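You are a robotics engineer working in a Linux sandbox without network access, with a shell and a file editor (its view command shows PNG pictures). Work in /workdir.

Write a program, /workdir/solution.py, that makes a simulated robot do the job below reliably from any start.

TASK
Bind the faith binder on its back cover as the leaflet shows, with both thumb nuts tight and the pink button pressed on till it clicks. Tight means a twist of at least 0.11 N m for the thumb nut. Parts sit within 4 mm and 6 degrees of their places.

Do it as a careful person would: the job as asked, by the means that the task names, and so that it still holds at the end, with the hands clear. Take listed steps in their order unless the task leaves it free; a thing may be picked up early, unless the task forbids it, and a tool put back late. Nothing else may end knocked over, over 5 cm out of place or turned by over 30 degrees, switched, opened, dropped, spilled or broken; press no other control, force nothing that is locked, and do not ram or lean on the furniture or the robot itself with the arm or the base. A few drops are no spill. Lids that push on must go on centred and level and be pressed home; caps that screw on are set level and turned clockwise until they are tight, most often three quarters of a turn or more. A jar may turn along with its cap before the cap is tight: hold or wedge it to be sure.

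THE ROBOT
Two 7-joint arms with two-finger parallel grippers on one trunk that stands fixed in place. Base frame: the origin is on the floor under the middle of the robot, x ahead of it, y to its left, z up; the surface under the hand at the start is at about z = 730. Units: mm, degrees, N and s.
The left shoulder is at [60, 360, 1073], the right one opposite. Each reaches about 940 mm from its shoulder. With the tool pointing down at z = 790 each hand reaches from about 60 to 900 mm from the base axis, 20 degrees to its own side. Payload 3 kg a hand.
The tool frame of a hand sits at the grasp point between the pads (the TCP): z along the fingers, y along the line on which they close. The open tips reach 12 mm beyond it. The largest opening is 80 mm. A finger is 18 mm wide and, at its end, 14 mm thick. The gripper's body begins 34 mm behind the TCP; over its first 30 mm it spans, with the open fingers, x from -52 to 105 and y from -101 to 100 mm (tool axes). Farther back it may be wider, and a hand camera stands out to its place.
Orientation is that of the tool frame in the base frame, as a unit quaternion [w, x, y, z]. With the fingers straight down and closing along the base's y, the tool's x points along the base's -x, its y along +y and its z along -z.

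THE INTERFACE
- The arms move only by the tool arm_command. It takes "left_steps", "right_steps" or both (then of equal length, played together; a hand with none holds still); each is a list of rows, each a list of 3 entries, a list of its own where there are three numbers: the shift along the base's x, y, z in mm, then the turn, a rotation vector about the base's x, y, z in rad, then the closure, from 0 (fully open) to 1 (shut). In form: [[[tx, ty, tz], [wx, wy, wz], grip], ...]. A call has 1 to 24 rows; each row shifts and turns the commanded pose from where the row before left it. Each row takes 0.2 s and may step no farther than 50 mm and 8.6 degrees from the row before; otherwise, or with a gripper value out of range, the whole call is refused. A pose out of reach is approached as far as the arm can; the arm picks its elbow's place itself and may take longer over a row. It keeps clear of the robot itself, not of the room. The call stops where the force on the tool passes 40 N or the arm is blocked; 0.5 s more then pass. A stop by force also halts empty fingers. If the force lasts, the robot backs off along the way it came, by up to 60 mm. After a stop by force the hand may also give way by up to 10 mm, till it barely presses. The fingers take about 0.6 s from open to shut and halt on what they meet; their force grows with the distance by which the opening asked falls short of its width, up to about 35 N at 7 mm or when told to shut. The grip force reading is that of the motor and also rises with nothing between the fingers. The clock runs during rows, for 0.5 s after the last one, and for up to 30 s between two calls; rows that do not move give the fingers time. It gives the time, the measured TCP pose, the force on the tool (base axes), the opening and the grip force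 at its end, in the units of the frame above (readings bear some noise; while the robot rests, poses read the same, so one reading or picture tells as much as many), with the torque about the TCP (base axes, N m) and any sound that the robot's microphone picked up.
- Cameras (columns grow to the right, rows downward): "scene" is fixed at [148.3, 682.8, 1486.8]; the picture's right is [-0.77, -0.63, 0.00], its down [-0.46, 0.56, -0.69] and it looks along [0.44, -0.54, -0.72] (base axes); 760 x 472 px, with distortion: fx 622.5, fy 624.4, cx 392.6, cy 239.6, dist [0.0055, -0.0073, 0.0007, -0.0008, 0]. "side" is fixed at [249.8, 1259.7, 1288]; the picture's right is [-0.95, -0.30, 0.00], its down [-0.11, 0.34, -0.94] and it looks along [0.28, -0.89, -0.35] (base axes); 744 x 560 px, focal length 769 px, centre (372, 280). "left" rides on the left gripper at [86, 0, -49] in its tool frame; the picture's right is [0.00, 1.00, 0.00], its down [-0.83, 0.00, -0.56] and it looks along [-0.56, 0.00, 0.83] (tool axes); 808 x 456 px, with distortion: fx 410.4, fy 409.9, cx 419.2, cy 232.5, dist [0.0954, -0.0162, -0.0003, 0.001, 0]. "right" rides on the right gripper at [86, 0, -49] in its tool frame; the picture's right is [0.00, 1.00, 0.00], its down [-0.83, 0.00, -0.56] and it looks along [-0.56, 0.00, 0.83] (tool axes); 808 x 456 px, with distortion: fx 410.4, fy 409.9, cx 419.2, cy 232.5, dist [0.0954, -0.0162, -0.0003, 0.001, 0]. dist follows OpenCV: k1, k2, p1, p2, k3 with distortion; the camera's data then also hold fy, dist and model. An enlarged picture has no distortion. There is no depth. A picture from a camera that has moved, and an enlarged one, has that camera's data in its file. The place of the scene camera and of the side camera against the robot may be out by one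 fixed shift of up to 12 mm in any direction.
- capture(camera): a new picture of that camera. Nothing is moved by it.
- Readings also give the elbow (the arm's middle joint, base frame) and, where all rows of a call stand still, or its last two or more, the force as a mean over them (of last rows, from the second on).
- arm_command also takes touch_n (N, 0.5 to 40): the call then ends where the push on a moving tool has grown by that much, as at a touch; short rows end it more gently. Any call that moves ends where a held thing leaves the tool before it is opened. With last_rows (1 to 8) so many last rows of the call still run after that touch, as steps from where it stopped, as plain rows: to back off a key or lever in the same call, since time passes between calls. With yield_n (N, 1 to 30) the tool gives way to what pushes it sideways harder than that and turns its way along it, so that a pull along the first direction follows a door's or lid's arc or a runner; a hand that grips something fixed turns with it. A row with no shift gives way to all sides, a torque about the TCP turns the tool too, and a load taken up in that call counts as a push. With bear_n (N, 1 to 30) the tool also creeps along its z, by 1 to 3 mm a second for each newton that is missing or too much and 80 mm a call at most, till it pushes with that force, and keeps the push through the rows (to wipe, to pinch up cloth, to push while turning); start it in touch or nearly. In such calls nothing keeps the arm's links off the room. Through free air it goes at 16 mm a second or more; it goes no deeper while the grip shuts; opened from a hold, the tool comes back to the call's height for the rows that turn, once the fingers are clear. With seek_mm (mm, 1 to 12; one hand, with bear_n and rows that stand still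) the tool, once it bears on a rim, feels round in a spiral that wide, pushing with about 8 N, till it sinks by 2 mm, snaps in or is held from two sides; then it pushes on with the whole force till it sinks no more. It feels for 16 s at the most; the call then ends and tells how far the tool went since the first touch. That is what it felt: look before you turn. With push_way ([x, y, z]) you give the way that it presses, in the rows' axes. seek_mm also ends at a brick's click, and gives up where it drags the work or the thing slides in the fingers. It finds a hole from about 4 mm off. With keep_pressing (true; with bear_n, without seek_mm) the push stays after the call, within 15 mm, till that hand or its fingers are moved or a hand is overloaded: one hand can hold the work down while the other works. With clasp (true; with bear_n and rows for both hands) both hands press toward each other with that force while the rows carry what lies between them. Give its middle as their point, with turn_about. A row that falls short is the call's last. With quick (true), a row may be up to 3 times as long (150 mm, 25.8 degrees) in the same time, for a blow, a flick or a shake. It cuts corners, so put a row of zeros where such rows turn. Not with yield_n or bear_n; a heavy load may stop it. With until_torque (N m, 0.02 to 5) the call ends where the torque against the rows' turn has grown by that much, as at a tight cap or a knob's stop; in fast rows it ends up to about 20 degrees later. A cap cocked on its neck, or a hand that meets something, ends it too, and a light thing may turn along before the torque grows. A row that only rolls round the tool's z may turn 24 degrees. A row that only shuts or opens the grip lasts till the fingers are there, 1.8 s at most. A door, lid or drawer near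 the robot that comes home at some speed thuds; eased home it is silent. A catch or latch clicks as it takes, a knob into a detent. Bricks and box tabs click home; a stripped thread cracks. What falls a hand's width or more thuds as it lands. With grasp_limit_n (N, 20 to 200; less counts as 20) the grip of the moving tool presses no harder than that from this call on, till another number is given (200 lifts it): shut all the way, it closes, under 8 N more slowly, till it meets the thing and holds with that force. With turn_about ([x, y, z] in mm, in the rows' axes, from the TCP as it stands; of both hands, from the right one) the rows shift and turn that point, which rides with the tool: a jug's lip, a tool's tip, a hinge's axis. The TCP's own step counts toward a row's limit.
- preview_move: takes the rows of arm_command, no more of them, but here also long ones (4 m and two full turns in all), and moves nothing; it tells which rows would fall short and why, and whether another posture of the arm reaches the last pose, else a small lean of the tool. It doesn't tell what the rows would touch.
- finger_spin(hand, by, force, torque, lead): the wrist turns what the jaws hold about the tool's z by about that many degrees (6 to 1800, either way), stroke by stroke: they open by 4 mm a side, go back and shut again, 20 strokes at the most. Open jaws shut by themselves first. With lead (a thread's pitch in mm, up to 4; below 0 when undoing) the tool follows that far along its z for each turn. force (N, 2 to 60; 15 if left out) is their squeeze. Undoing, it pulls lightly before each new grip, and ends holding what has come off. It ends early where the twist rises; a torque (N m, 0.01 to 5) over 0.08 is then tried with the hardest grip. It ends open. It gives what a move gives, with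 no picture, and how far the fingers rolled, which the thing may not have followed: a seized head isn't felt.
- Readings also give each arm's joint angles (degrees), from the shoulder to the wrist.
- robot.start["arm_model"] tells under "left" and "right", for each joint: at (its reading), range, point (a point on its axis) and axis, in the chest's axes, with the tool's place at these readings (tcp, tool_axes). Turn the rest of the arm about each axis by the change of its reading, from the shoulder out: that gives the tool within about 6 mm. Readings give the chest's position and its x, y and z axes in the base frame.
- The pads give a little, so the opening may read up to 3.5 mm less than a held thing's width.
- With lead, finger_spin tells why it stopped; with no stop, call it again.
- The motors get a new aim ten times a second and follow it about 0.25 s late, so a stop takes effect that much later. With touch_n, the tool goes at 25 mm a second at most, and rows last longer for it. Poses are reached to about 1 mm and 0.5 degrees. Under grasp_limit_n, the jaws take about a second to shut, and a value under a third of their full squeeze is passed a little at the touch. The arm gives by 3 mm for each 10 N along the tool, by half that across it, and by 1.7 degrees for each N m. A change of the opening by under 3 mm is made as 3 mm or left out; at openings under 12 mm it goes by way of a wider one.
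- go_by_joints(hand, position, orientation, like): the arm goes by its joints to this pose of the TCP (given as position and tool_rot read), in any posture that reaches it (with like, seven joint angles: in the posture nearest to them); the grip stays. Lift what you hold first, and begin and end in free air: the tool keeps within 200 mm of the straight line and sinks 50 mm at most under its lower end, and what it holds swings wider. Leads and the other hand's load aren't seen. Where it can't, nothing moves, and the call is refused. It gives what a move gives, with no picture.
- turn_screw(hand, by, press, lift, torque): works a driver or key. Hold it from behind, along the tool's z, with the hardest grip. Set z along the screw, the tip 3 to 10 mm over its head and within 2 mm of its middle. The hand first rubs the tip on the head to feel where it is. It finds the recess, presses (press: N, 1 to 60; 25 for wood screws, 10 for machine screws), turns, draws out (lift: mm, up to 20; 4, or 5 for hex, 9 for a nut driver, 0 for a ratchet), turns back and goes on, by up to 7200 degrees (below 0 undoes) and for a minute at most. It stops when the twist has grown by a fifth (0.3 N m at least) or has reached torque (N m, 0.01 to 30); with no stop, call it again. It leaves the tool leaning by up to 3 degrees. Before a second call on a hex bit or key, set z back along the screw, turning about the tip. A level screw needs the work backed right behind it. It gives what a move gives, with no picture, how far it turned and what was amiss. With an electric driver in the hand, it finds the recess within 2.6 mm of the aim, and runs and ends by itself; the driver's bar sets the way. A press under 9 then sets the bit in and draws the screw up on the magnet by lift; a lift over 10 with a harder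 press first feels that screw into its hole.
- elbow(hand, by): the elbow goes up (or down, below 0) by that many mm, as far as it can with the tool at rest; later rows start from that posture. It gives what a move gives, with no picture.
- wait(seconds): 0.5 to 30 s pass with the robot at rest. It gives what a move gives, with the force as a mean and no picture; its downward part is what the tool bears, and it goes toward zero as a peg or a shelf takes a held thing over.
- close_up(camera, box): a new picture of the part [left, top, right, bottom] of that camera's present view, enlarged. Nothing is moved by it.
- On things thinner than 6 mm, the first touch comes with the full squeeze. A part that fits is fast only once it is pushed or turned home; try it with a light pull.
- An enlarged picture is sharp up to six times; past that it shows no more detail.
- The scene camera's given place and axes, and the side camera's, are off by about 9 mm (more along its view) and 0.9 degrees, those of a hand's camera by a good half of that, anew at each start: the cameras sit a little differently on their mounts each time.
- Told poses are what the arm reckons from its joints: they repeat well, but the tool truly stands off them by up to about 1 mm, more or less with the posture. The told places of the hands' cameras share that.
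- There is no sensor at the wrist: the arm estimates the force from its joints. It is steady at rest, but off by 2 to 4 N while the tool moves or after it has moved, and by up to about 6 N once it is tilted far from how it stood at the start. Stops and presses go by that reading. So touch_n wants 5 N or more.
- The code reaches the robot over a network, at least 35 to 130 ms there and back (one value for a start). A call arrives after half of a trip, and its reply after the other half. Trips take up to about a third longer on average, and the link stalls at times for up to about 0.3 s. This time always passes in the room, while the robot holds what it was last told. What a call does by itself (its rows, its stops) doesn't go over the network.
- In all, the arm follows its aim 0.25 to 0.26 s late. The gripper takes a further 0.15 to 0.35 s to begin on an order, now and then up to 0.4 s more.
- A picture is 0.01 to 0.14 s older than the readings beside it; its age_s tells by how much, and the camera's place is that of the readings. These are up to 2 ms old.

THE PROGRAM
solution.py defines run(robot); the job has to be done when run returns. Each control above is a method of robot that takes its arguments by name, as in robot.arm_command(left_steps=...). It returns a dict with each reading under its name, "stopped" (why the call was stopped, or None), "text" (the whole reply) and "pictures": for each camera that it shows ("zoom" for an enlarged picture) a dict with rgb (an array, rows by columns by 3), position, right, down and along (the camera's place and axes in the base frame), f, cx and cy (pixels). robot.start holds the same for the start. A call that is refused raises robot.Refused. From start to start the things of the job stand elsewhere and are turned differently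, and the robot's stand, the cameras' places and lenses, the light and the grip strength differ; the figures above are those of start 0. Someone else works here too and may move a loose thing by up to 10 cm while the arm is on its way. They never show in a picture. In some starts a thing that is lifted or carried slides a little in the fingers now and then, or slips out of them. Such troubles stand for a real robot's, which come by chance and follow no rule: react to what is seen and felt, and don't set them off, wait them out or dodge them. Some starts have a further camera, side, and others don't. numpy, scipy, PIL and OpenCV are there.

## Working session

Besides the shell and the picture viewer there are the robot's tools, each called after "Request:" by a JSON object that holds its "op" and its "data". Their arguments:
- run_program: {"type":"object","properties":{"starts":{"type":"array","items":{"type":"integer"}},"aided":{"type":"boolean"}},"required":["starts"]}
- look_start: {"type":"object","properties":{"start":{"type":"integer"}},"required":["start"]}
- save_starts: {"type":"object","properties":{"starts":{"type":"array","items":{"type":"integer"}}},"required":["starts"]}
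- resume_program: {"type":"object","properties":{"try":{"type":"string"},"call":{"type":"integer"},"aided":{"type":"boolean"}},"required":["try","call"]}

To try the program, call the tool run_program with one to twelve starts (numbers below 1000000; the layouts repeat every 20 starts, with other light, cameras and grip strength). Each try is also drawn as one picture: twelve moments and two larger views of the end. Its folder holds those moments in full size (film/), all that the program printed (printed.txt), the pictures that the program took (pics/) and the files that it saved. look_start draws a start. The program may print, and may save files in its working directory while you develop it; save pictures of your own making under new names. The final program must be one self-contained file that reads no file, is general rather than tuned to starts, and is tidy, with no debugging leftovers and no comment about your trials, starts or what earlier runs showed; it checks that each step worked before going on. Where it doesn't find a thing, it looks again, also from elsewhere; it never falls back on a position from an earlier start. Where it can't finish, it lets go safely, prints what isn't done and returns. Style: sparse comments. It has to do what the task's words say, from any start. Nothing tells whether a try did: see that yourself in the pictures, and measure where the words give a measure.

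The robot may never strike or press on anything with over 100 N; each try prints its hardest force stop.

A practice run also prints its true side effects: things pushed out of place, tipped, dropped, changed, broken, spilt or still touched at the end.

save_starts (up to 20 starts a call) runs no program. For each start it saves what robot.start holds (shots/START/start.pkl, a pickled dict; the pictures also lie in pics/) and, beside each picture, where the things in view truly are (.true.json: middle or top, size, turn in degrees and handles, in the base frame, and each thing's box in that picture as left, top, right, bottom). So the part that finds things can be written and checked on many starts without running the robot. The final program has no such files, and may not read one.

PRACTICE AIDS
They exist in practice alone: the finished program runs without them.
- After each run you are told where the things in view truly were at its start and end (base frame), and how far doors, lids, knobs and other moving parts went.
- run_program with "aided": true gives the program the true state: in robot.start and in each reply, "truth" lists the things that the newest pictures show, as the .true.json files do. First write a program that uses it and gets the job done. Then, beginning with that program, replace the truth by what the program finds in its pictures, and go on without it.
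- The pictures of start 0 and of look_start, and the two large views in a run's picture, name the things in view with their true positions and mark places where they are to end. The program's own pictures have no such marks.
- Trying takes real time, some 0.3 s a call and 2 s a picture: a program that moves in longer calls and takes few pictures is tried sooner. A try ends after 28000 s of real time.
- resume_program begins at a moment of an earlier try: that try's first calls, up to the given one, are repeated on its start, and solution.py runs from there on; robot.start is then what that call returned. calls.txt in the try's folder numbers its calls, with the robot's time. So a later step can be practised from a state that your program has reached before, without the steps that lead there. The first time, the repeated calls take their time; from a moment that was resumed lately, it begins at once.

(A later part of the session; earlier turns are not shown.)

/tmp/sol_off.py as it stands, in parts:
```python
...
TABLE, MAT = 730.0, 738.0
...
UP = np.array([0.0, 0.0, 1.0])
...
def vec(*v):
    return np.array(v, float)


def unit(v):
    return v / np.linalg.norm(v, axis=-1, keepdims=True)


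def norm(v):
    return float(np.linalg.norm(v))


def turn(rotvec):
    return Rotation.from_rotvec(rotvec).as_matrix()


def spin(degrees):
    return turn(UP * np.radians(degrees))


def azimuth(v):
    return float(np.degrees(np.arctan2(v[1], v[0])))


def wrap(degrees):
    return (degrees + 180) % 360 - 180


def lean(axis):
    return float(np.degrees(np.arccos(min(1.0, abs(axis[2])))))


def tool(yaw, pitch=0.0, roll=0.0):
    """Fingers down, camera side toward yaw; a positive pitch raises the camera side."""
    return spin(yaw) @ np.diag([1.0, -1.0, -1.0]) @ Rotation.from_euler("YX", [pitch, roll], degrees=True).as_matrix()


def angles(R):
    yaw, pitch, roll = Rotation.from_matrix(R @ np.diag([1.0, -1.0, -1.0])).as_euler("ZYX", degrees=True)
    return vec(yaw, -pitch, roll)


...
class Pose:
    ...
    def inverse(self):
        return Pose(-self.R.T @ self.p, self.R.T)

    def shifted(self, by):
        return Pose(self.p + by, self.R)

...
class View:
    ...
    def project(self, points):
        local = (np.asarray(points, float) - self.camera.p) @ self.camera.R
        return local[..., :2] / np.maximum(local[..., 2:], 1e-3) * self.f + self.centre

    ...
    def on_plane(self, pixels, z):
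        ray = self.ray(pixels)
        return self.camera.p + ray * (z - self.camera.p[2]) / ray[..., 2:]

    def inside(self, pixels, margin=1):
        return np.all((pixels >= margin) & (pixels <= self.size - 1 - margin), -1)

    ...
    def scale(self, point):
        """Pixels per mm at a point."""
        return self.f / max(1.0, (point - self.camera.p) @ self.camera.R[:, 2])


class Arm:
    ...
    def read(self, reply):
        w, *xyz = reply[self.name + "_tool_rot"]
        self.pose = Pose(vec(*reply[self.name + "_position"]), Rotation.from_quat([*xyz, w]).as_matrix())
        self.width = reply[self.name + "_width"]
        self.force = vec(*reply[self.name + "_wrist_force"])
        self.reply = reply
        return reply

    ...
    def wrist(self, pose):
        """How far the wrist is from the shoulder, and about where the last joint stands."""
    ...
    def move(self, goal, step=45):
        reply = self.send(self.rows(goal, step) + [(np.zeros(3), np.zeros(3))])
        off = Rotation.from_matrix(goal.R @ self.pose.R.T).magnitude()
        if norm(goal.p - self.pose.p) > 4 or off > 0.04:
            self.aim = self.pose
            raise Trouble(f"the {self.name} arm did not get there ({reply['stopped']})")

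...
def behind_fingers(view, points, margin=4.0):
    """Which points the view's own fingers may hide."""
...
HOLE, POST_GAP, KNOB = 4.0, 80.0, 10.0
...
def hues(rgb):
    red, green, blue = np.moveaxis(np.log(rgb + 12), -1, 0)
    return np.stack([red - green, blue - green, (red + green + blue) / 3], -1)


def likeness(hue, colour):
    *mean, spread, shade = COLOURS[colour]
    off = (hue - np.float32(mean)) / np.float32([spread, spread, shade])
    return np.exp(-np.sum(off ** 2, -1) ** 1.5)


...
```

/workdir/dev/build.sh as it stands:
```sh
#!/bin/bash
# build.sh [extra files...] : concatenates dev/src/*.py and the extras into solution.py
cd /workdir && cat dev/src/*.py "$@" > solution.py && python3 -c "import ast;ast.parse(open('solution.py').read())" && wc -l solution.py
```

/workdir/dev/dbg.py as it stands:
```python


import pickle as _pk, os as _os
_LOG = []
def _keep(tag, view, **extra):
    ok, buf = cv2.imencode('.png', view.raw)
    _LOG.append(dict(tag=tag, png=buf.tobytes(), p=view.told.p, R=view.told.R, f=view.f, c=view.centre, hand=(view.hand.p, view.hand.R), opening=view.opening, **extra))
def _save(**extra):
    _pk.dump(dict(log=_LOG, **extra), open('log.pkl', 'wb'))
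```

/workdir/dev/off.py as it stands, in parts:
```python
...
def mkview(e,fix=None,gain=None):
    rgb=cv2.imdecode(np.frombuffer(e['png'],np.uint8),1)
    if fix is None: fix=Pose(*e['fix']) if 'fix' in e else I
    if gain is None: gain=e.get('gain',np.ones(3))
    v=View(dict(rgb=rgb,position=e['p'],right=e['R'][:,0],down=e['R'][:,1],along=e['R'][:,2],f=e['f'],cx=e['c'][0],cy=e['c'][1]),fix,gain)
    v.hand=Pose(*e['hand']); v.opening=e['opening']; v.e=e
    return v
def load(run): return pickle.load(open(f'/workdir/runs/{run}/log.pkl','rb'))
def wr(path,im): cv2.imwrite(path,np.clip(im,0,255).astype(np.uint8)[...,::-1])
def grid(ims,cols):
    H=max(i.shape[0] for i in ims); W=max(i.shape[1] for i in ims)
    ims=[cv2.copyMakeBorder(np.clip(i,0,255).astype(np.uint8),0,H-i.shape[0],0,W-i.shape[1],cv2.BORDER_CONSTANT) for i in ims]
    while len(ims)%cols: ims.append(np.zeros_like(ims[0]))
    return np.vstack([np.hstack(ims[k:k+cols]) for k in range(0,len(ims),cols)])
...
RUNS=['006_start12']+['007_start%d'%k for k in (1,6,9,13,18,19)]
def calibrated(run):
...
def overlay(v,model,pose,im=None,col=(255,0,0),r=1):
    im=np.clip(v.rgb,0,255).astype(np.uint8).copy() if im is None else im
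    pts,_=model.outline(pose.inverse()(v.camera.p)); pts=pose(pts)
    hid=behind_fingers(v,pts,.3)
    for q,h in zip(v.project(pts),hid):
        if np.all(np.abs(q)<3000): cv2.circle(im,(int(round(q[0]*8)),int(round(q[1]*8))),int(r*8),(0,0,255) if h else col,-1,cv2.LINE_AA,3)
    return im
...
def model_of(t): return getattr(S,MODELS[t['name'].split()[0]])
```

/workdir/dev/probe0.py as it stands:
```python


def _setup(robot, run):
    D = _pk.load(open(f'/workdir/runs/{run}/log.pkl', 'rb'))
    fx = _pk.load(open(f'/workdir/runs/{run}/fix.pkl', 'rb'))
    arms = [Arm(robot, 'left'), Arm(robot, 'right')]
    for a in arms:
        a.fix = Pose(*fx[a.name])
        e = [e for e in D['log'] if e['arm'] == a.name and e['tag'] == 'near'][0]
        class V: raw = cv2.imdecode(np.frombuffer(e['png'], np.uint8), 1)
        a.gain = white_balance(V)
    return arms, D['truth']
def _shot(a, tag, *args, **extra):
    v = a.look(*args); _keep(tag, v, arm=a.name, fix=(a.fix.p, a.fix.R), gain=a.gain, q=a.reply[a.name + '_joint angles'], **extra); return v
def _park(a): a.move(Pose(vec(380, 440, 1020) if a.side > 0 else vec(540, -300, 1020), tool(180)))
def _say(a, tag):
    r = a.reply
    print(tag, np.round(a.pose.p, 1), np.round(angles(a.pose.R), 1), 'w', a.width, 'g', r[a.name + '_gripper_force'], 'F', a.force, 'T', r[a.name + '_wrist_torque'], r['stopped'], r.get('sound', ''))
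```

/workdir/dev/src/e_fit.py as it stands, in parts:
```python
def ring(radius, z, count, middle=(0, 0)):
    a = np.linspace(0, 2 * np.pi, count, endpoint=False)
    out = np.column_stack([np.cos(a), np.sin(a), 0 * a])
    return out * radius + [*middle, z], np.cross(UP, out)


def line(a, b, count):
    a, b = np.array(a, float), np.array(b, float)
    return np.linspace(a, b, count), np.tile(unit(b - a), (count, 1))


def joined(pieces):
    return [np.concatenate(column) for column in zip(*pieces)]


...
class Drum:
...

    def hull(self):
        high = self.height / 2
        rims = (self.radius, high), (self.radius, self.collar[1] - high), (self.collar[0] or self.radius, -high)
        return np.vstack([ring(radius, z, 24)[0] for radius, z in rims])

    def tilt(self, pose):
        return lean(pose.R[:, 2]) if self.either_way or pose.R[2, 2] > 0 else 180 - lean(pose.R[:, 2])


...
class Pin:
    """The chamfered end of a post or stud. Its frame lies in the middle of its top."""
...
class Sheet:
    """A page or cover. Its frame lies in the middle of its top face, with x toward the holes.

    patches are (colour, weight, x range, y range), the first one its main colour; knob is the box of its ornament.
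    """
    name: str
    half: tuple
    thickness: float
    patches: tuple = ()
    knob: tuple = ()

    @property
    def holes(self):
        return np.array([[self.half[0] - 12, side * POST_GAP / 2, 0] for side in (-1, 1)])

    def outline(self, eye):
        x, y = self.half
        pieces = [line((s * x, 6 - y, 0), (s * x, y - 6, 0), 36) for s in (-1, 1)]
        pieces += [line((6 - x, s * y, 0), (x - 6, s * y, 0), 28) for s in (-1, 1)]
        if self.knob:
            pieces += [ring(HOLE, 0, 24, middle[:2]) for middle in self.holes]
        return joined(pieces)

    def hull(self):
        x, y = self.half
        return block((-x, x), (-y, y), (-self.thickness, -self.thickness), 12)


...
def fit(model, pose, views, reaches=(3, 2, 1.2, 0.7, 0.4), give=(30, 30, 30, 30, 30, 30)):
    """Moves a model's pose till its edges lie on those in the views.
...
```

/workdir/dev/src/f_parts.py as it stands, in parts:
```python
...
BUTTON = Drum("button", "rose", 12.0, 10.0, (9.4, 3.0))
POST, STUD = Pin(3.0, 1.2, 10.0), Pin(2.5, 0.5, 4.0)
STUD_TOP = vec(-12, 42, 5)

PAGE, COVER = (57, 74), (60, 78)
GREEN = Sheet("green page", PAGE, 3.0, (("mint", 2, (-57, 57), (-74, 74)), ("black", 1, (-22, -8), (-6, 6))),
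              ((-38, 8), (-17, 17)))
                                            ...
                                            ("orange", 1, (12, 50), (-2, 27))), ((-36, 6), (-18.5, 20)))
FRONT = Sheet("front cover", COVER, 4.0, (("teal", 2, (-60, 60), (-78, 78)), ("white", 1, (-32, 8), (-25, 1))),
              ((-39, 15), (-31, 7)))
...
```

View /tmp/a.png

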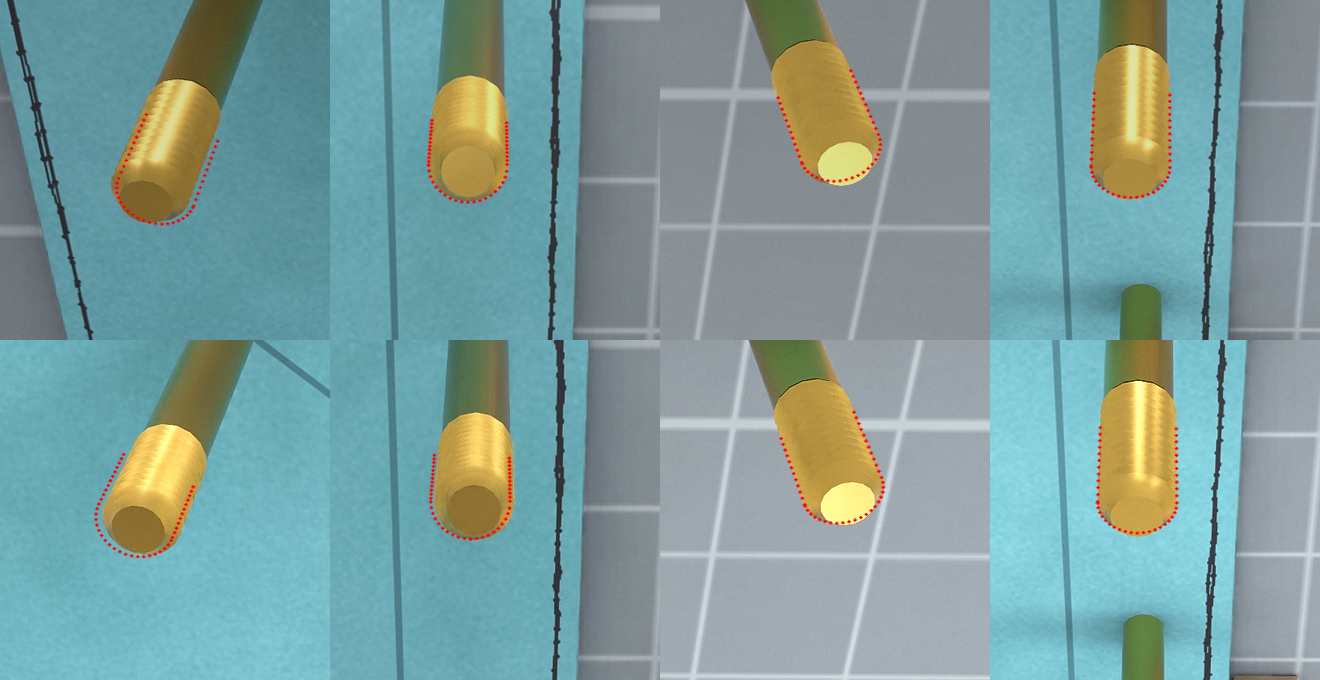

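```bash
cd /workdir && python3 - <<'EOF'
import re
p='dev/src/e_fit.py'; s=open(p).read()
old=s[s.index("        x, y = self.half\n        pieces = [line((s * x, 6 - y, 0)"):s.index("    def hull(self):\n        x, y = self.half")]
new='''        x, y = self.half
        pieces = []
        for s in (-1, 1):
            pieces += [line((s * x, 6 - y, z), (s * x, y - 6, z), 36) for z in (0, -self.thickness)[:1 + (s * eye[0] > x + 0.15 * eye[2])]]
            pieces += [line((6 - x, s * y, z), (x - 6, s * y, z), 28) for z in (0, -self.thickness)[:1 + (s * eye[1] > y + 0.15 * eye[2])]]
        if self.knob:
            pieces += [ring(HOLE, 0, 24, middle[:2]) for middle in self.holes]
        return joined(pieces)

'''
s=s.replace(old,new); open(p,'w').write(s)
EOF
sed -i 's/1 + (s \* eye\[0\] > x + 0.15 \* eye\[2\])/1 + int(s * eye[0] > x + 0.15 * eye[2])/; s/1 + (s \* eye\[1\] > y + 0.15 \* eye\[2\])/1 + int(s * eye[1] > y + 0.15 * eye[2])/' dev/src/e_fit.py
cat > /tmp/v.py <<'EOF'
import sys; sys.path.insert(0,'/workdir/dev')
from off import *
np.set_printoptions(precision=2,suppress=True)
D=load('009_start9')
ims=[]
class H:
    def __init__(s,r): s.r=r
    def outline(s,eye): return ring(s.r,0,40)
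for e in D['log']:
    if e['tag'] not in('held','pre','page'): continue
    v=mkview(e)
    if e['tag']=='page': sh=model_of(e['thing']); t=e['thing']; p0=Pose(vec(*t['centre'][:2],MAT+sh.thickness),spin(t['yaw']+180))
    else: sh=getattr(S,e['sheet'].split()[0].upper()); p0=Pose(*e['pose'])
    p,s=fit(sh,p0,[v],(4,2,1,.5,.3))
    out=[]
    for h in sh.holes:
        b=max((fit(H(r),p@Pose(h,np.eye(3)),[v],(1,.5,.3),(3,3,.01,.01,.01,.01))+(r,) for r in (3.6,3.75,3.9,4,4.1,4.25,4.4)),key=lambda a:a[1])
        out.append((p.inverse()(b[0].p)[:2],round(b[1],2),b[2]))
    print(e['tag'],sh.name,round(s,2),p.p,round(lean(p.R[:,2]),1),out)
    if e['tag']=='held': ims.append(overlay(v,sh,p))
wr('/tmp/a.png',grid(ims[:4],2))
EOF
python3 /tmp/v.py
```

```text
page yellow page 0.78 [726.34 200.73 741.08] 0.1 [(array([ 46.16, -40.02]), 0.96, 4), (array([46.17, 40.09]), 0.97, 4)]
pre yellow page 0.52 [726.77 200.61 741.33] 0.2 [(array([ 46.46, -39.86]), 0.91, 4.1), (array([46.53, 40.21]), 0.92, 4.1)]
held yellow page 0.48 [726.48 200.95 791.41] 0.8 [(array([ 45.77, -39.77]), 0.82, 4.25), (array([46.24, 40.57]), 0.81, 4.25)]
page rainbow page 0.77 [692.49 367.95 741.23] 0.1 [(array([ 46.15, -40.04]), 0.95, 4.1), (array([46.15, 40.13]), 0.96, 4)]
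pre rainbow page 0.56 [692.38 368.23 741.4 ] 0.1 [(array([ 46.26, -39.88]), 0.84, 4.1), (array([46.24, 40.15]), 0.93, 4.1)]
held rainbow page 0.42 [692.16 366.34 789.96] 1.3 [(array([ 46.5 , -40.47]), 0.3, 3.6), (array([46.28, 40.48]), 0.92, 4.1)]
page front cover 0.81 [517.87 298.66 741.37] 1.4 [(array([ 47.87, -40.01]), 0.91, 3.9), (array([47.92, 40.05]), 0.95, 3.9)]
pre front cover 0.69 [518.23 298.62 740.87] 1.7 [(array([ 48.  , -40.12]), 0.96, 4.1), (array([47.91, 40.02]), 0.93, 4)]
held front cover 0.84 [517.8  298.02 792.07] 0.1 [(array([ 48.1 , -40.16]), 0.95, 4.1), (array([48.08, 40.05]), 0.92, 4.1)]
page green page 0.7 [ 777.51 -310.88  740.12] 0.7 [(array([ 45.93, -40.29]), 0.99, 3.9), (array([46.05, 40.24]), 0.96, 3.9)]
pre green page 0.49 [ 778.1  -313.09  740.58] 1.5 [(array([ 45., -40.]), 0.0, 3.6), (array([45., 40.]), 0.0, 3.6)]
held green page 0.8 [ 777.03 -314.8   788.44] 4.1 [(array([ 45., -40.]), 0.0, 3.6), (array([45., 40.]), 0.0, 3.6)]
page striped page 0.76 [ 726.49 -134.9   740.4 ] 0.5 [(array([ 45.69, -40.19]), 0.98, 4), (array([45.53, 40.16]), 0.99, 4)]
pre striped page 0.94 [ 726.75 -135.6   740.94] 0.2 [(array([ 45., -40.]), 0.0, 3.6), (array([45., 40.]), 0.0, 3.6)]
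held striped page 0.87 [ 727.78 -136.35  790.47] 2.7 [(array([ 45., -40.]), 0.0, 3.6), (array([45., 40.]), 0.0, 3.6)]
```

View /tmp/a.png

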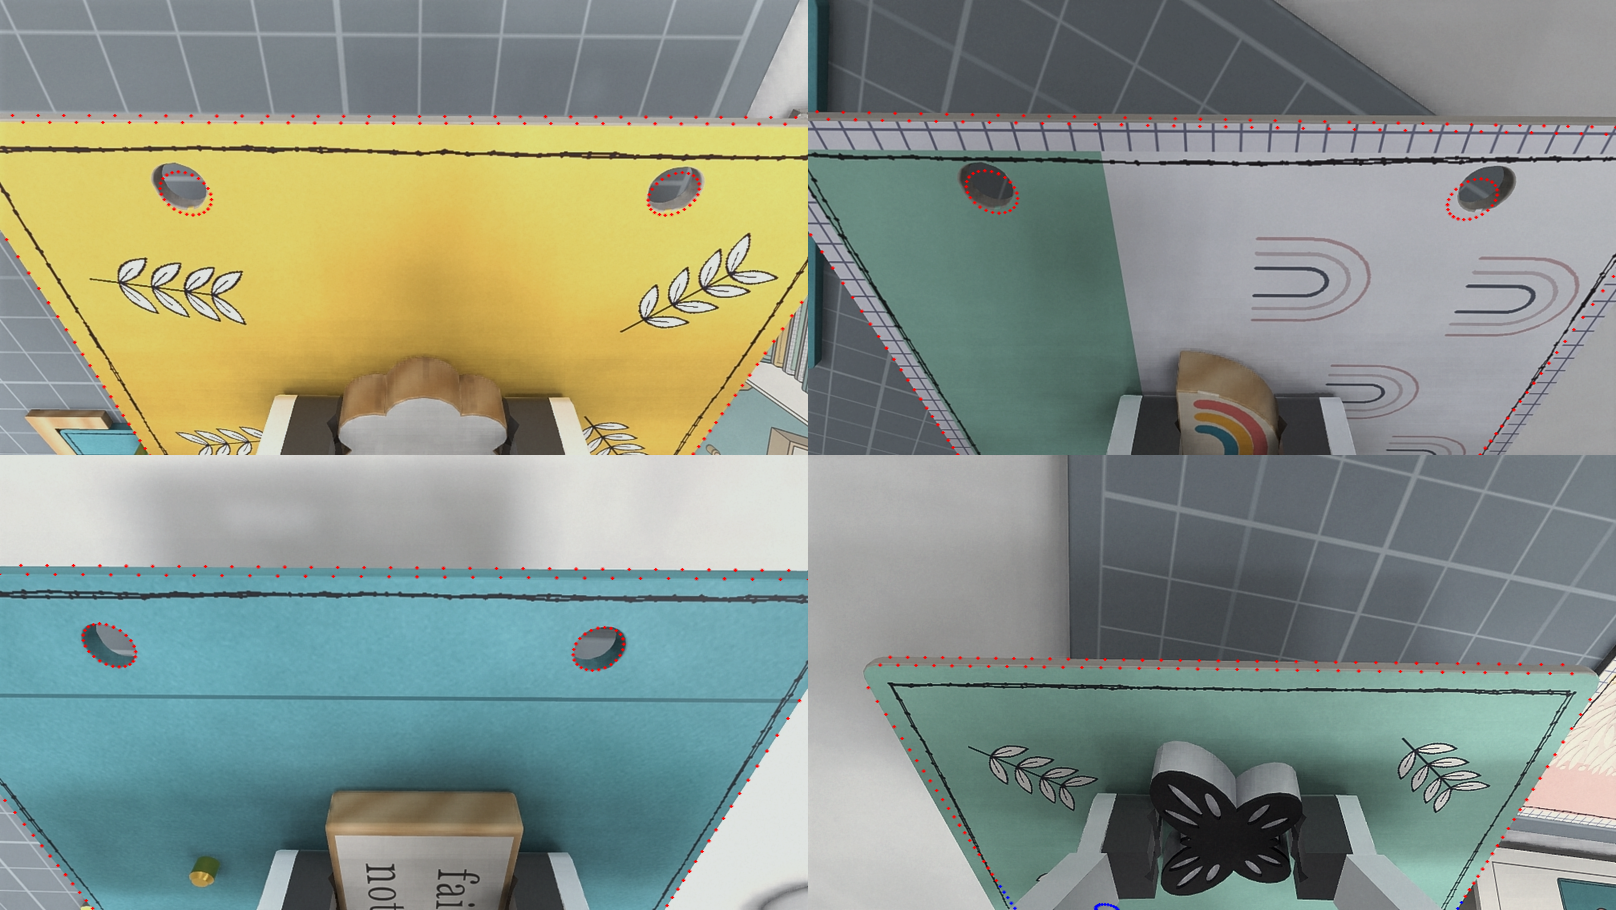

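```bash
cd /workdir
python3 - <<'EOF'
p='dev/src/e_fit.py'; s=open(p).read()
old=s[s.index("        x, y = self.half\n        pieces = []"):s.index("        if self.knob:\n            pieces += [ring(HOLE")]
new='''        x, y = self.half
        corners = [vec(x, y, 0), vec(-x, y, 0), vec(-x, -y, 0), vec(x, -y, 0)]
        pieces = []
        for a, b in zip(corners, np.roll(corners, 1, 0)):
            inset = 6 * unit(b - a)
            pieces.append(line(a + inset, b - inset, 32))
            if unit(eye - a) @ unit(a + b) > 0.15:
                pieces.append(line(a + inset - UP * self.thickness, b - inset - UP * self.thickness, 16))
'''
s=s.replace(old,new)
s=s.replace("    thickness: float\n    patches","    thickness: float\n    margin: float = 12.0\n    patches")
s=s.replace("self.half[0] - 12, side","self.half[0] - self.margin, side")
s+='''

def search(model, guesses, views, radius, **options):
    """Fits a model near the best of some guesses, each of which may be that many mm off."""
    view = views[0]
    grain = 2.5 if isinstance(model, Drum) else 1.0
    zoom = min(1.0, grain / view.scale(guesses[0].p))
    hue = hues(cv2.resize(view.rgb, None, fx=zoom, fy=zoom, interpolation=cv2.INTER_AREA))
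    image = cv2.GaussianBlur(hue * np.float32([1.5, 1.5, 1]), (0, 0), 0.8)
    gx, gy = (cv2.Sobel(image, -1, *order) / 8 for order in ((1, 0), (0, 1)))
    maps = np.array([np.linalg.norm(gx * np.cos(a) + gy * np.sin(a), axis=-1) for a in np.arange(8) * np.pi / 8])
    maps = np.tanh((maps - np.roll(maps, 4, 0)).clip(0) / 0.04)
    pad = int(radius * grain) + 1
    maps = np.pad(maps, ((0, 0), (pad, pad), (pad, pad)))
    paint = np.pad(likeness(hue, model.colour), pad) if isinstance(model, Drum) else None

    def tally(layers, pixels):
        cells = np.rint((pixels + 0.5) * zoom - 0.5).astype(int)
        return sum(layer[y:y + 2 * pad + 1, x:x + 2 * pad + 1] for layer, (x, y) in zip(layers, cells)) / len(cells)

    ranked = []
    for guess in guesses:
        points, tangents = model.outline(guess.inverse()(view.camera.p))
        pixels = view.project(guess(points))
        keep = view.inside(pixels, 1 + 1 / zoom) & ~behind_fingers(view, guess(points), 0.3)
        if keep.sum() < 12:
            continue
        along = view.project(guess(points + 0.1 * tangents)) - pixels
        bins = np.rint(np.arctan2(along[:, 0], -along[:, 1]) * 8 / np.pi).astype(int) % 8
        score = tally([maps[k] for k in bins[keep]], pixels[keep])
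        if paint is not None:
            middle = view.project(guess.p)
            score += 0.4 * tally([paint] * keep.sum(), np.clip(0.8 * pixels[keep] + 0.2 * middle, 0, view.size - 1 - 1 / zoom))
        row, column = np.unravel_index(np.argmax(score), score.shape)
        place = view.on_plane(view.project(guess.p) + vec(column - pad, row - pad) / zoom, guess.p[2])
        ranked.append((score.max(), Pose(place, guess.R)))
    ranked.sort(key=lambda item: -item[0])
    fits = [fit(model, pose, views, **options) for _, pose in ranked[:6]]
    return max(fits, key=lambda item: item[1], default=(guesses[0], 0.0))
'''
open(p,'w').write(s)
p='dev/src/f_parts.py'; s=open(p).read()
s=s.replace('PAGE, 3.0, (','PAGE, 3.0, 11.0, (').replace('COVER, 4.0, (','COVER, 4.0, 12.0, (')
s=s.replace("Pin(2.5, 0.5, 4.0)","Pin(2.25, 0.8, 4.0)").replace("vec(-12, 42, 5)","vec(-12, 40, 7)")
open(p,'w').write(s)
EOF
cat > /tmp/v.py <<'EOF'
import sys,time; sys.path.insert(0,'/workdir/dev')
from off import *
np.set_printoptions(precision=1,suppress=True)
rng=np.random.default_rng(0)
ims=[]
def leanings(drum):
    tilts=(30,55,90)+(() if drum.either_way else (130,))
    out=[spin(a)@turn(vec(0,np.radians(t),0)) for t in tilts for a in range(0,180 if t==90 and drum.either_way else 360,20)]
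    return out+([] if drum.either_way else [turn(vec(0,np.pi,0))])
for run in RUNS:
    D=calibrated(run); L=[e for e in D['log'] if e['tag'] in('smallA','smallB')]
    for a,b in zip(L[::2],L[1::2]):
        t=a['thing']; m=model_of(t); va,vb=mkview(a),mkview(b); c=vec(*t['centre'])
        g=c+np.r_[rng.uniform(-7,7,2),0]
        t0=time.time()
        p0,s0=search(m,[Pose(g,np.eye(3))],[va],12,reaches=(1.5,1,.5),give=(30,30,3,1,1,1))
        p1,s1=search(m,[Pose(g,R) for R in [np.eye(3)]+leanings(m)],[va],12,reaches=(1.5,1,.5),give=(30,30,3,30,30,30))
        p2,s2=fit(m,p1,[va,vb],(2,1.5,1,.5))
        flag=t['tilt']>0 or s0<.6 or m.tilt(p2)>6
        if flag or rng.random()<.15:
            print(run[-7:],m.name[:6],'T',t['tilt'],'up',round(s0,2),p0.p-c,'| any',round(s1,2),p1.p-c,round(m.tilt(p1)),'| two',round(s2,2),p2.p-c,round(m.tilt(p2)),round(azimuth(p2.R[:,2])),t['yaw'],round(time.time()-t0,1))
        if flag:
            for v in (va,vb): ims.append(cv2.resize(overlay(v,m,p2,r=1.5)[30:430,204:604],None,fx=.5,fy=.5,interpolation=cv2.INTER_AREA))
wr('/tmp/a.png',grid(ims[:48],8))
EOF
python3 /tmp/v.py
```

```text
start12 thumb  T 0 up 0.75 [0.7 1.4 0.7] | any 0.74 [0.7 1.3 0.6] 1 | two 0.75 [0.9 1.4 0.2] 1 39 -150.0 0.3
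start12 thumb  T 90 up 0.28 [ 0.6  1.1 -1. ] | any 0.84 [0.4 1.3 0.3] 90 | two 0.78 [ 1.2  1.1 -0.6] 90 88 -2.0 0.3
start12 spacer T 44 up 0.52 [-3.4  0.8  0.2] | any 0.96 [ 0.9  0.8 -0. ] 45 | two 0.81 [ 1.5  0.7 -1.1] 45 179 -62.0 0.2
_start1 spacer T 0 up 0.98 [-0.4  0.3  0.6] | any 0.98 [-0.4  0.3  0.6] 0 | two 0.5 [-0.4  0.3  0.6] 0 26 -95.0 0.2
_start1 spacer T 32 up 0.37 [-3.1  0.5  1.1] | any 0.91 [-0.2  0.4  1.4] 32 | two 0.88 [0.3 0.3 0.2] 32 177 -61.0 0.2
_start1 button T 0 up 0.73 [ 0.2  0.3 -0.3] | any 0.73 [ 0.2  0.3 -0.3] 0 | two 0.71 [0.1 0.3 0. ] 0 156 -47.0 0.2
_start6 spacer T 90 up 0.22 [-1.2  0.1  0.5] | any 0.91 [0.4 0.4 0.2] 90 | two 0.85 [ 0.6  0.4 -0.3] 90 131 41.0 0.2
start13 spacer T 26 up 0.42 [-3.1  0.3  2.8] | any 0.92 [0.2 0.5 0.4] 27 | two 0.94 [0.3 0.6 0.1] 27 -169 101.0 0.2
start13 thumb  T 22 up 0.41 [-2.8  0.5  0.8] | any 0.8 [-0.7  0.5  0.4] 22 | two 0.74 [-0.9  0.8  0.8] 22 -170 81.0 0.3
start18 spacer T 32 up 0.28 [-0.2 -0.6  0.4] | any 0.91 [0.2 0.8 0.3] 32 | two 0.88 [0.1 0.8 0.7] 32 -93 30.0 0.2
start18 spacer T 90 up 0.26 [-0.9  0.2 -0.4] | any 0.91 [-0.3  0.1  0.3] 90 | two 0.65 [-0.1 -0.3  0.3] 89 -13 -103.0 0.2
start18 button T 0 up 0.69 [ 0.6  0.9 -0.6] | any 0.69 [ 0.6  0.9 -0.6] 0 | two 0.62 [0.1 0.9 0.6] 0 -77 -80.0 0.2
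start18 spacer T 0 up 0.98 [ 0.5  0.  -0.5] | any 0.98 [ 0.5  0.  -0.5] 0 | two 0.95 [ 0.1 -0.   0.1] 0 42 -154.0 0.2
start18 thumb  T 42 up 0.42 [-4.3  0.2  0.9] | any 0.8 [0.2 0.3 0.7] 41 | two 0.75 [0.4 0.3 0.2] 41 -179 112.0 0.3
start19 thumb  T 0 up 0.79 [-0.4  0.5 -0.4] | any 0.78 [-0.3  0.4 -0.5] 1 | two 0.74 [-0.1  0.6 -0.8] 0 -77 -155.0 0.3
start19 spacer T 0 up 0.99 [0.4 0.2 0.2] | any 0.99 [0.4 0.2 0.2] 0 | two 0.74 [0.2 0.1 0. ] 2 26 -161.0 0.2
start19 spacer T 90 up 0.36 [-1.2  0.5 -0. ] | any 0.9 [-0.3  0.5 -0. ] 90 | two 0.87 [-0.5  0.5  0.3] 90 -1 -92.0 0.2
start19 button T 29 up 0.45 [-0.7  0.2  0.8] | any 0.64 [ 1.   0.4 -0.9] 27 | two 0.61 [ 1.  -0.  -0.3] 30 176 32.0 0.2
```

View /tmp/a.png

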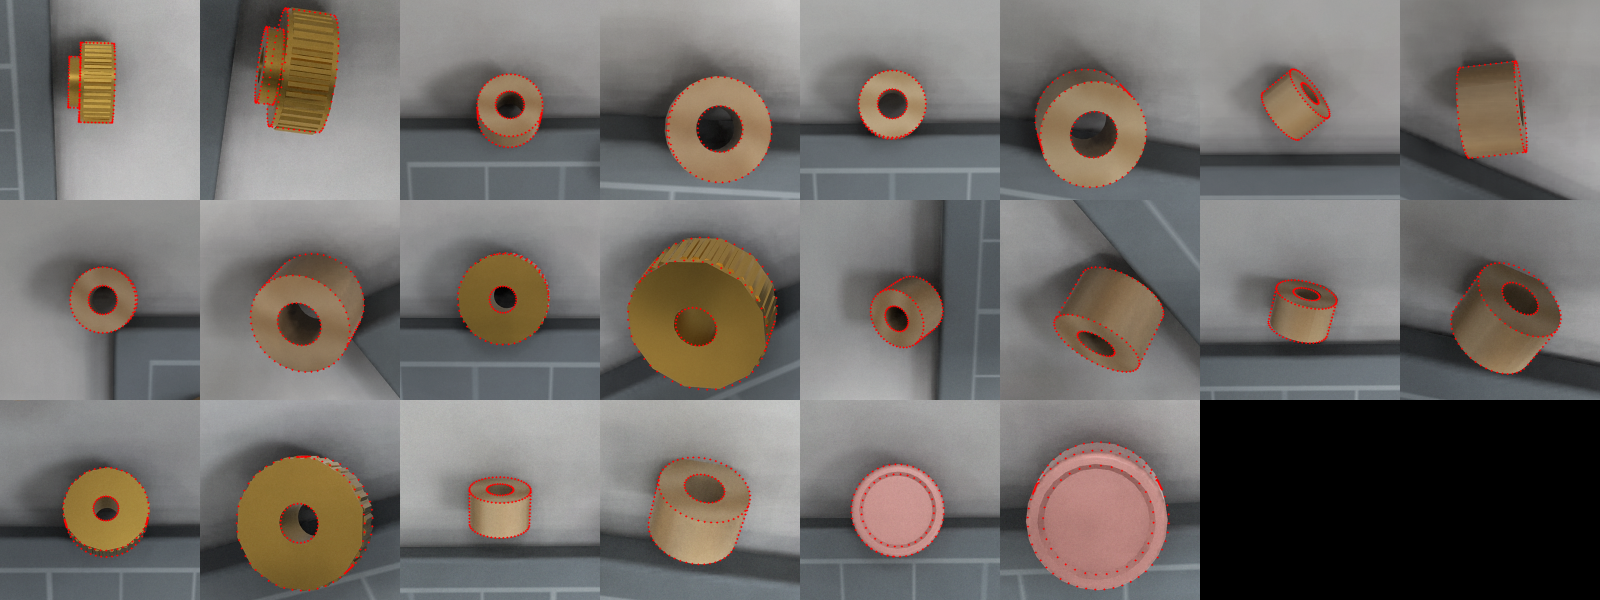

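```bash
cd /workdir; df -h . | tail -1; du -sh runs; cat > dev/p2.py <<'EOF'


def run(robot):
    L, R = Arm(robot, 'left'), Arm(robot, 'right')
    _park(L)
    print([k for k in robot.start], robot.start['arm_model']['right']['range'])
    a = R
    for x, y in ((635, 65), (735, 65), (685, 15), (635, -85)):
        a.move(Pose(vec(560, -200, 900), tool(180)))
        for yaw, z in ((110, 900), (90, 900), (90, 850), (80, 850)):
            g = Pose(vec(x, y, z), tool(yaw))
            a.unwound = lambda pose: vec(180 + wrap(angles(pose.R)[0] - 180), *angles(pose.R)[1:])
            try: a.move(g)
            except Trouble as e: print('  !', e)
            print(x, y, yaw, z, np.round(a.wrist(g)), np.round(a.pose.p - g.p, 1), np.round(angles(a.pose.R), 1), np.round(a.reply['right_joint angles']), np.round(a.reply['right_elbow']), a.reply.get("right joints allow a turn about the tool's z of"))
        a.move(a.aim.shifted(UP * 50))
    print([k for k in a.reply])
EOF
dev/build.sh dev/dbg.py dev/probe0.py dev/p2.py
```

```text
/dev/vda        252G  2.0G   80G   3% /
439M	runs
764 solution.py
```

Request:
{"op": "run_program", "data": {"starts": [6]}}

```text
start 6: the program ran to its end; ended at 52 s after 25 calls; force stops 0; side effects: none; picture: runs/010_start6/film.png
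truly, at the start (base frame, mm): green album page middle [827.0, -236.0, 744.0], turned -90.0 degrees; wooden spacer middle [514.0, 22.0, 735.0], turned 98.0 degrees; wooden spacer middle [690.0, -5.0, 743.0], turned -143.0 degrees; yellow album page middle [827.0, 250.0, 744.0], turned -90.0 degrees; wooden spacer middle [576.0, -33.0, 737.0], turned 41.0 degrees; wooden spacer middle [584.0, -324.0, 735.0], turned 84.0 degrees; rainbow album page middle [916.0, 418.0, 744.0], turned -114.0 degrees; wooden spacer middle [628.0, -22.0, 743.0], turned -58.0 degrees; wooden spacer middle [468.0, -179.0, 735.0], turned 12.0 degrees; striped album page middle [794.0, -83.0, 744.0], turned 0.0 degrees; wooden spacer middle [440.0, -75.0, 735.0], turned 57.0 degrees; wooden spacer middle [537.0, 80.0, 735.0], turned 9.0 degrees; front cover middle [662.0, 408.0, 745.0], turned -6.0 degrees; thumb nut middle [619.0, 228.0, 744.0], turned -166.0 degrees; thumb nut middle [683.0, 256.0, 744.0], turned 75.0 degrees; pink cover button middle [610.0, -92.0, 743.0], turned -53.0 degrees
truly, at the end (base frame, mm): green album page middle [827.0, -236.0, 744.0], turned -90.0 degrees; wooden spacer middle [514.0, 22.0, 735.0], turned 98.0 degrees; wooden spacer middle [690.0, -5.0, 743.0], turned -143.0 degrees; yellow album page middle [827.0, 250.0, 744.0], turned -90.0 degrees; wooden spacer middle [576.0, -33.0, 737.0], turned 41.0 degrees; wooden spacer middle [584.0, -324.0, 735.0], turned 84.0 degrees; rainbow album page middle [916.0, 418.0, 744.0], turned -114.0 degrees; wooden spacer middle [628.0, -22.0, 743.0], turned -58.0 degrees; wooden spacer middle [468.0, -179.0, 735.0], turned 12.0 degrees; striped album page middle [794.0, -83.0, 744.0], turned 0.0 degrees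; wooden spacer middle [440.0, -75.0, 735.0], turned 57.0 degrees; wooden spacer middle [537.0, 80.0, 735.0], turned 9.0 degrees; front cover middle [662.0, 408.0, 745.0], turned -6.0 degrees; thumb nut middle [619.0, 228.0, 744.0], turned -166.0 degrees; thumb nut middle [683.0, 256.0, 744.0], turned 75.0 degrees; pink cover button middle [610.0, -92.0, 743.0], turned -53.0 degrees
  1.  55. 106.] [ 272. -198. 1262.] [20.0, -340.0]
635 65 90 900 [628. 126.] [ 0.1 -0.1 -0.2] [89.8 -0.   0.2] [ 50.  42. -18.  85.  14.  56. 119.] [ 251. -169. 1257.] [0.0, -360.0]
635 65 90 850 [627. 126.] [ 0.1 -0.1 -0.1] [89.8 -0.   0.2] [ 52.  47. -20.  85.  18.  52. 117.] [ 256. -154. 1234.] [10.0, -360.0]
635 65 80 850 [ 627. -224.] [ 0.1  0.2 -0.8] [79.9  0.1 -0.1] [ 64.  52. -36.  84.  34.  56. 119.] [ 230. -121. 1217.] [0.0, -360.0]
735 65 110 900 [710. 102.] [-0.3 -0.1 -0.4] [ 1.102e+02 -1.000e-01  2.000e-01] [ 46.  67. -32.  43.  30.  76.  93.] [ 314. -163. 1133.] [30.0, -310.0]
735 65 90 900 [710. 122.] [-0.2 -0.3 -0.1] [89.9 -0.   0.2] [ 46.  67. -34.  43.  32.  76. 113.] [ 313. -162. 1133.] [10.0, -330.0]
735 65 90 850 [710. 122.] [-0.1 -0.5 -0.7] [90.  -0.   0.2] [ 46.  71. -32.  44.  32.  72. 113.] [ 315. -160. 1112.] [10.0, -330.0]
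735 65 80 850 [710. 132.] [-0.4  0.6 -0.2] [79.9  0.1  0.2] [ 52.  76. -51.  42.  51.  76. 119.] [ 308. -149. 1098.] [0.0, -340.0]
685 15 110 900 [642. 101.] [-0.2  0.4 -0.4] [ 1.101e+02 -1.000e-01  3.000e-01] [ 68.  59. -56.  77.  50.  69.  78.] [ 234. -112. 1195.] [40.0, -310.0]
685 15 90 900 [642. 121.] [-0.7 -0.1 -0.1] [90.  -0.2  0. ] [ 70.  61. -59.  78.  52.  70.  97.] [ 229. -106. 1189.] [20.0, -330.0]
685 15 90 850 [641. 121.] [-0.2 -0.1 -0.2] [90.  -0.2  0. ] [ 68.  64. -56.  78.  54.  66.  96.] [ 236. -102. 1169.] [20.0, -350.0]
685 15 80 850 [641. 131.] [-0.3  0.3 -0.2] [80.2 -0.2 -0. ] [ 69.  66. -58.  78.  56.  67. 106.] [ 234.  -99. 1164.] [10.0, -360.0]
635 -85 110 900 [550.  96.] [-0.4  0.   0.5] [110.4  -0.2   0. ] [ 78.  48. -62. 104.  50.  60.  66.] [ 184. -118. 1254.] [60.0, -300.0]
635 -85 90 900 [550. 116.] [-0.3  0.3 -0.4] [90.2 -0.2 -0.1] [ 80.  51. -64. 104.  53.  62.  85.] [ 181. -110. 1245.] [40.0, -320.0]
635 -85 90 850 [550. 116.] [-0.3 -0.2 -0.4] [90.2 -0.2 -0.1] [ 78.  55. -61. 104.  57.  58.  83.] [ 191. -100. 1220.] [40.0, -350.0]
635 -85 80 850 [550. 126.] [-0.4 -0.2 -0.5] [80.3 -0.2 -0.1] [ 78.  56. -61. 104.  58.  59.  92.] [ 190.  -97. 1218.] [30.0, -360.0]
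['stopped', 'text', 'clock', 'left_position', 'left_tool_rot', 'left_wrist_force', 'left_wrist_torque', 'left_width', 'left_gripper_force', 'left_joint angles', 'left_elbow', 'right_position', 'right_tool_rot', 'right_wrist_force', 'right_wrist_torque', 'right_width', 'right_gripper_force', 'right_joint angles', 'right_elbow', "right joints allow a turn about the tool's z of", 'chest position', 'chest axes', 'pictures']
```

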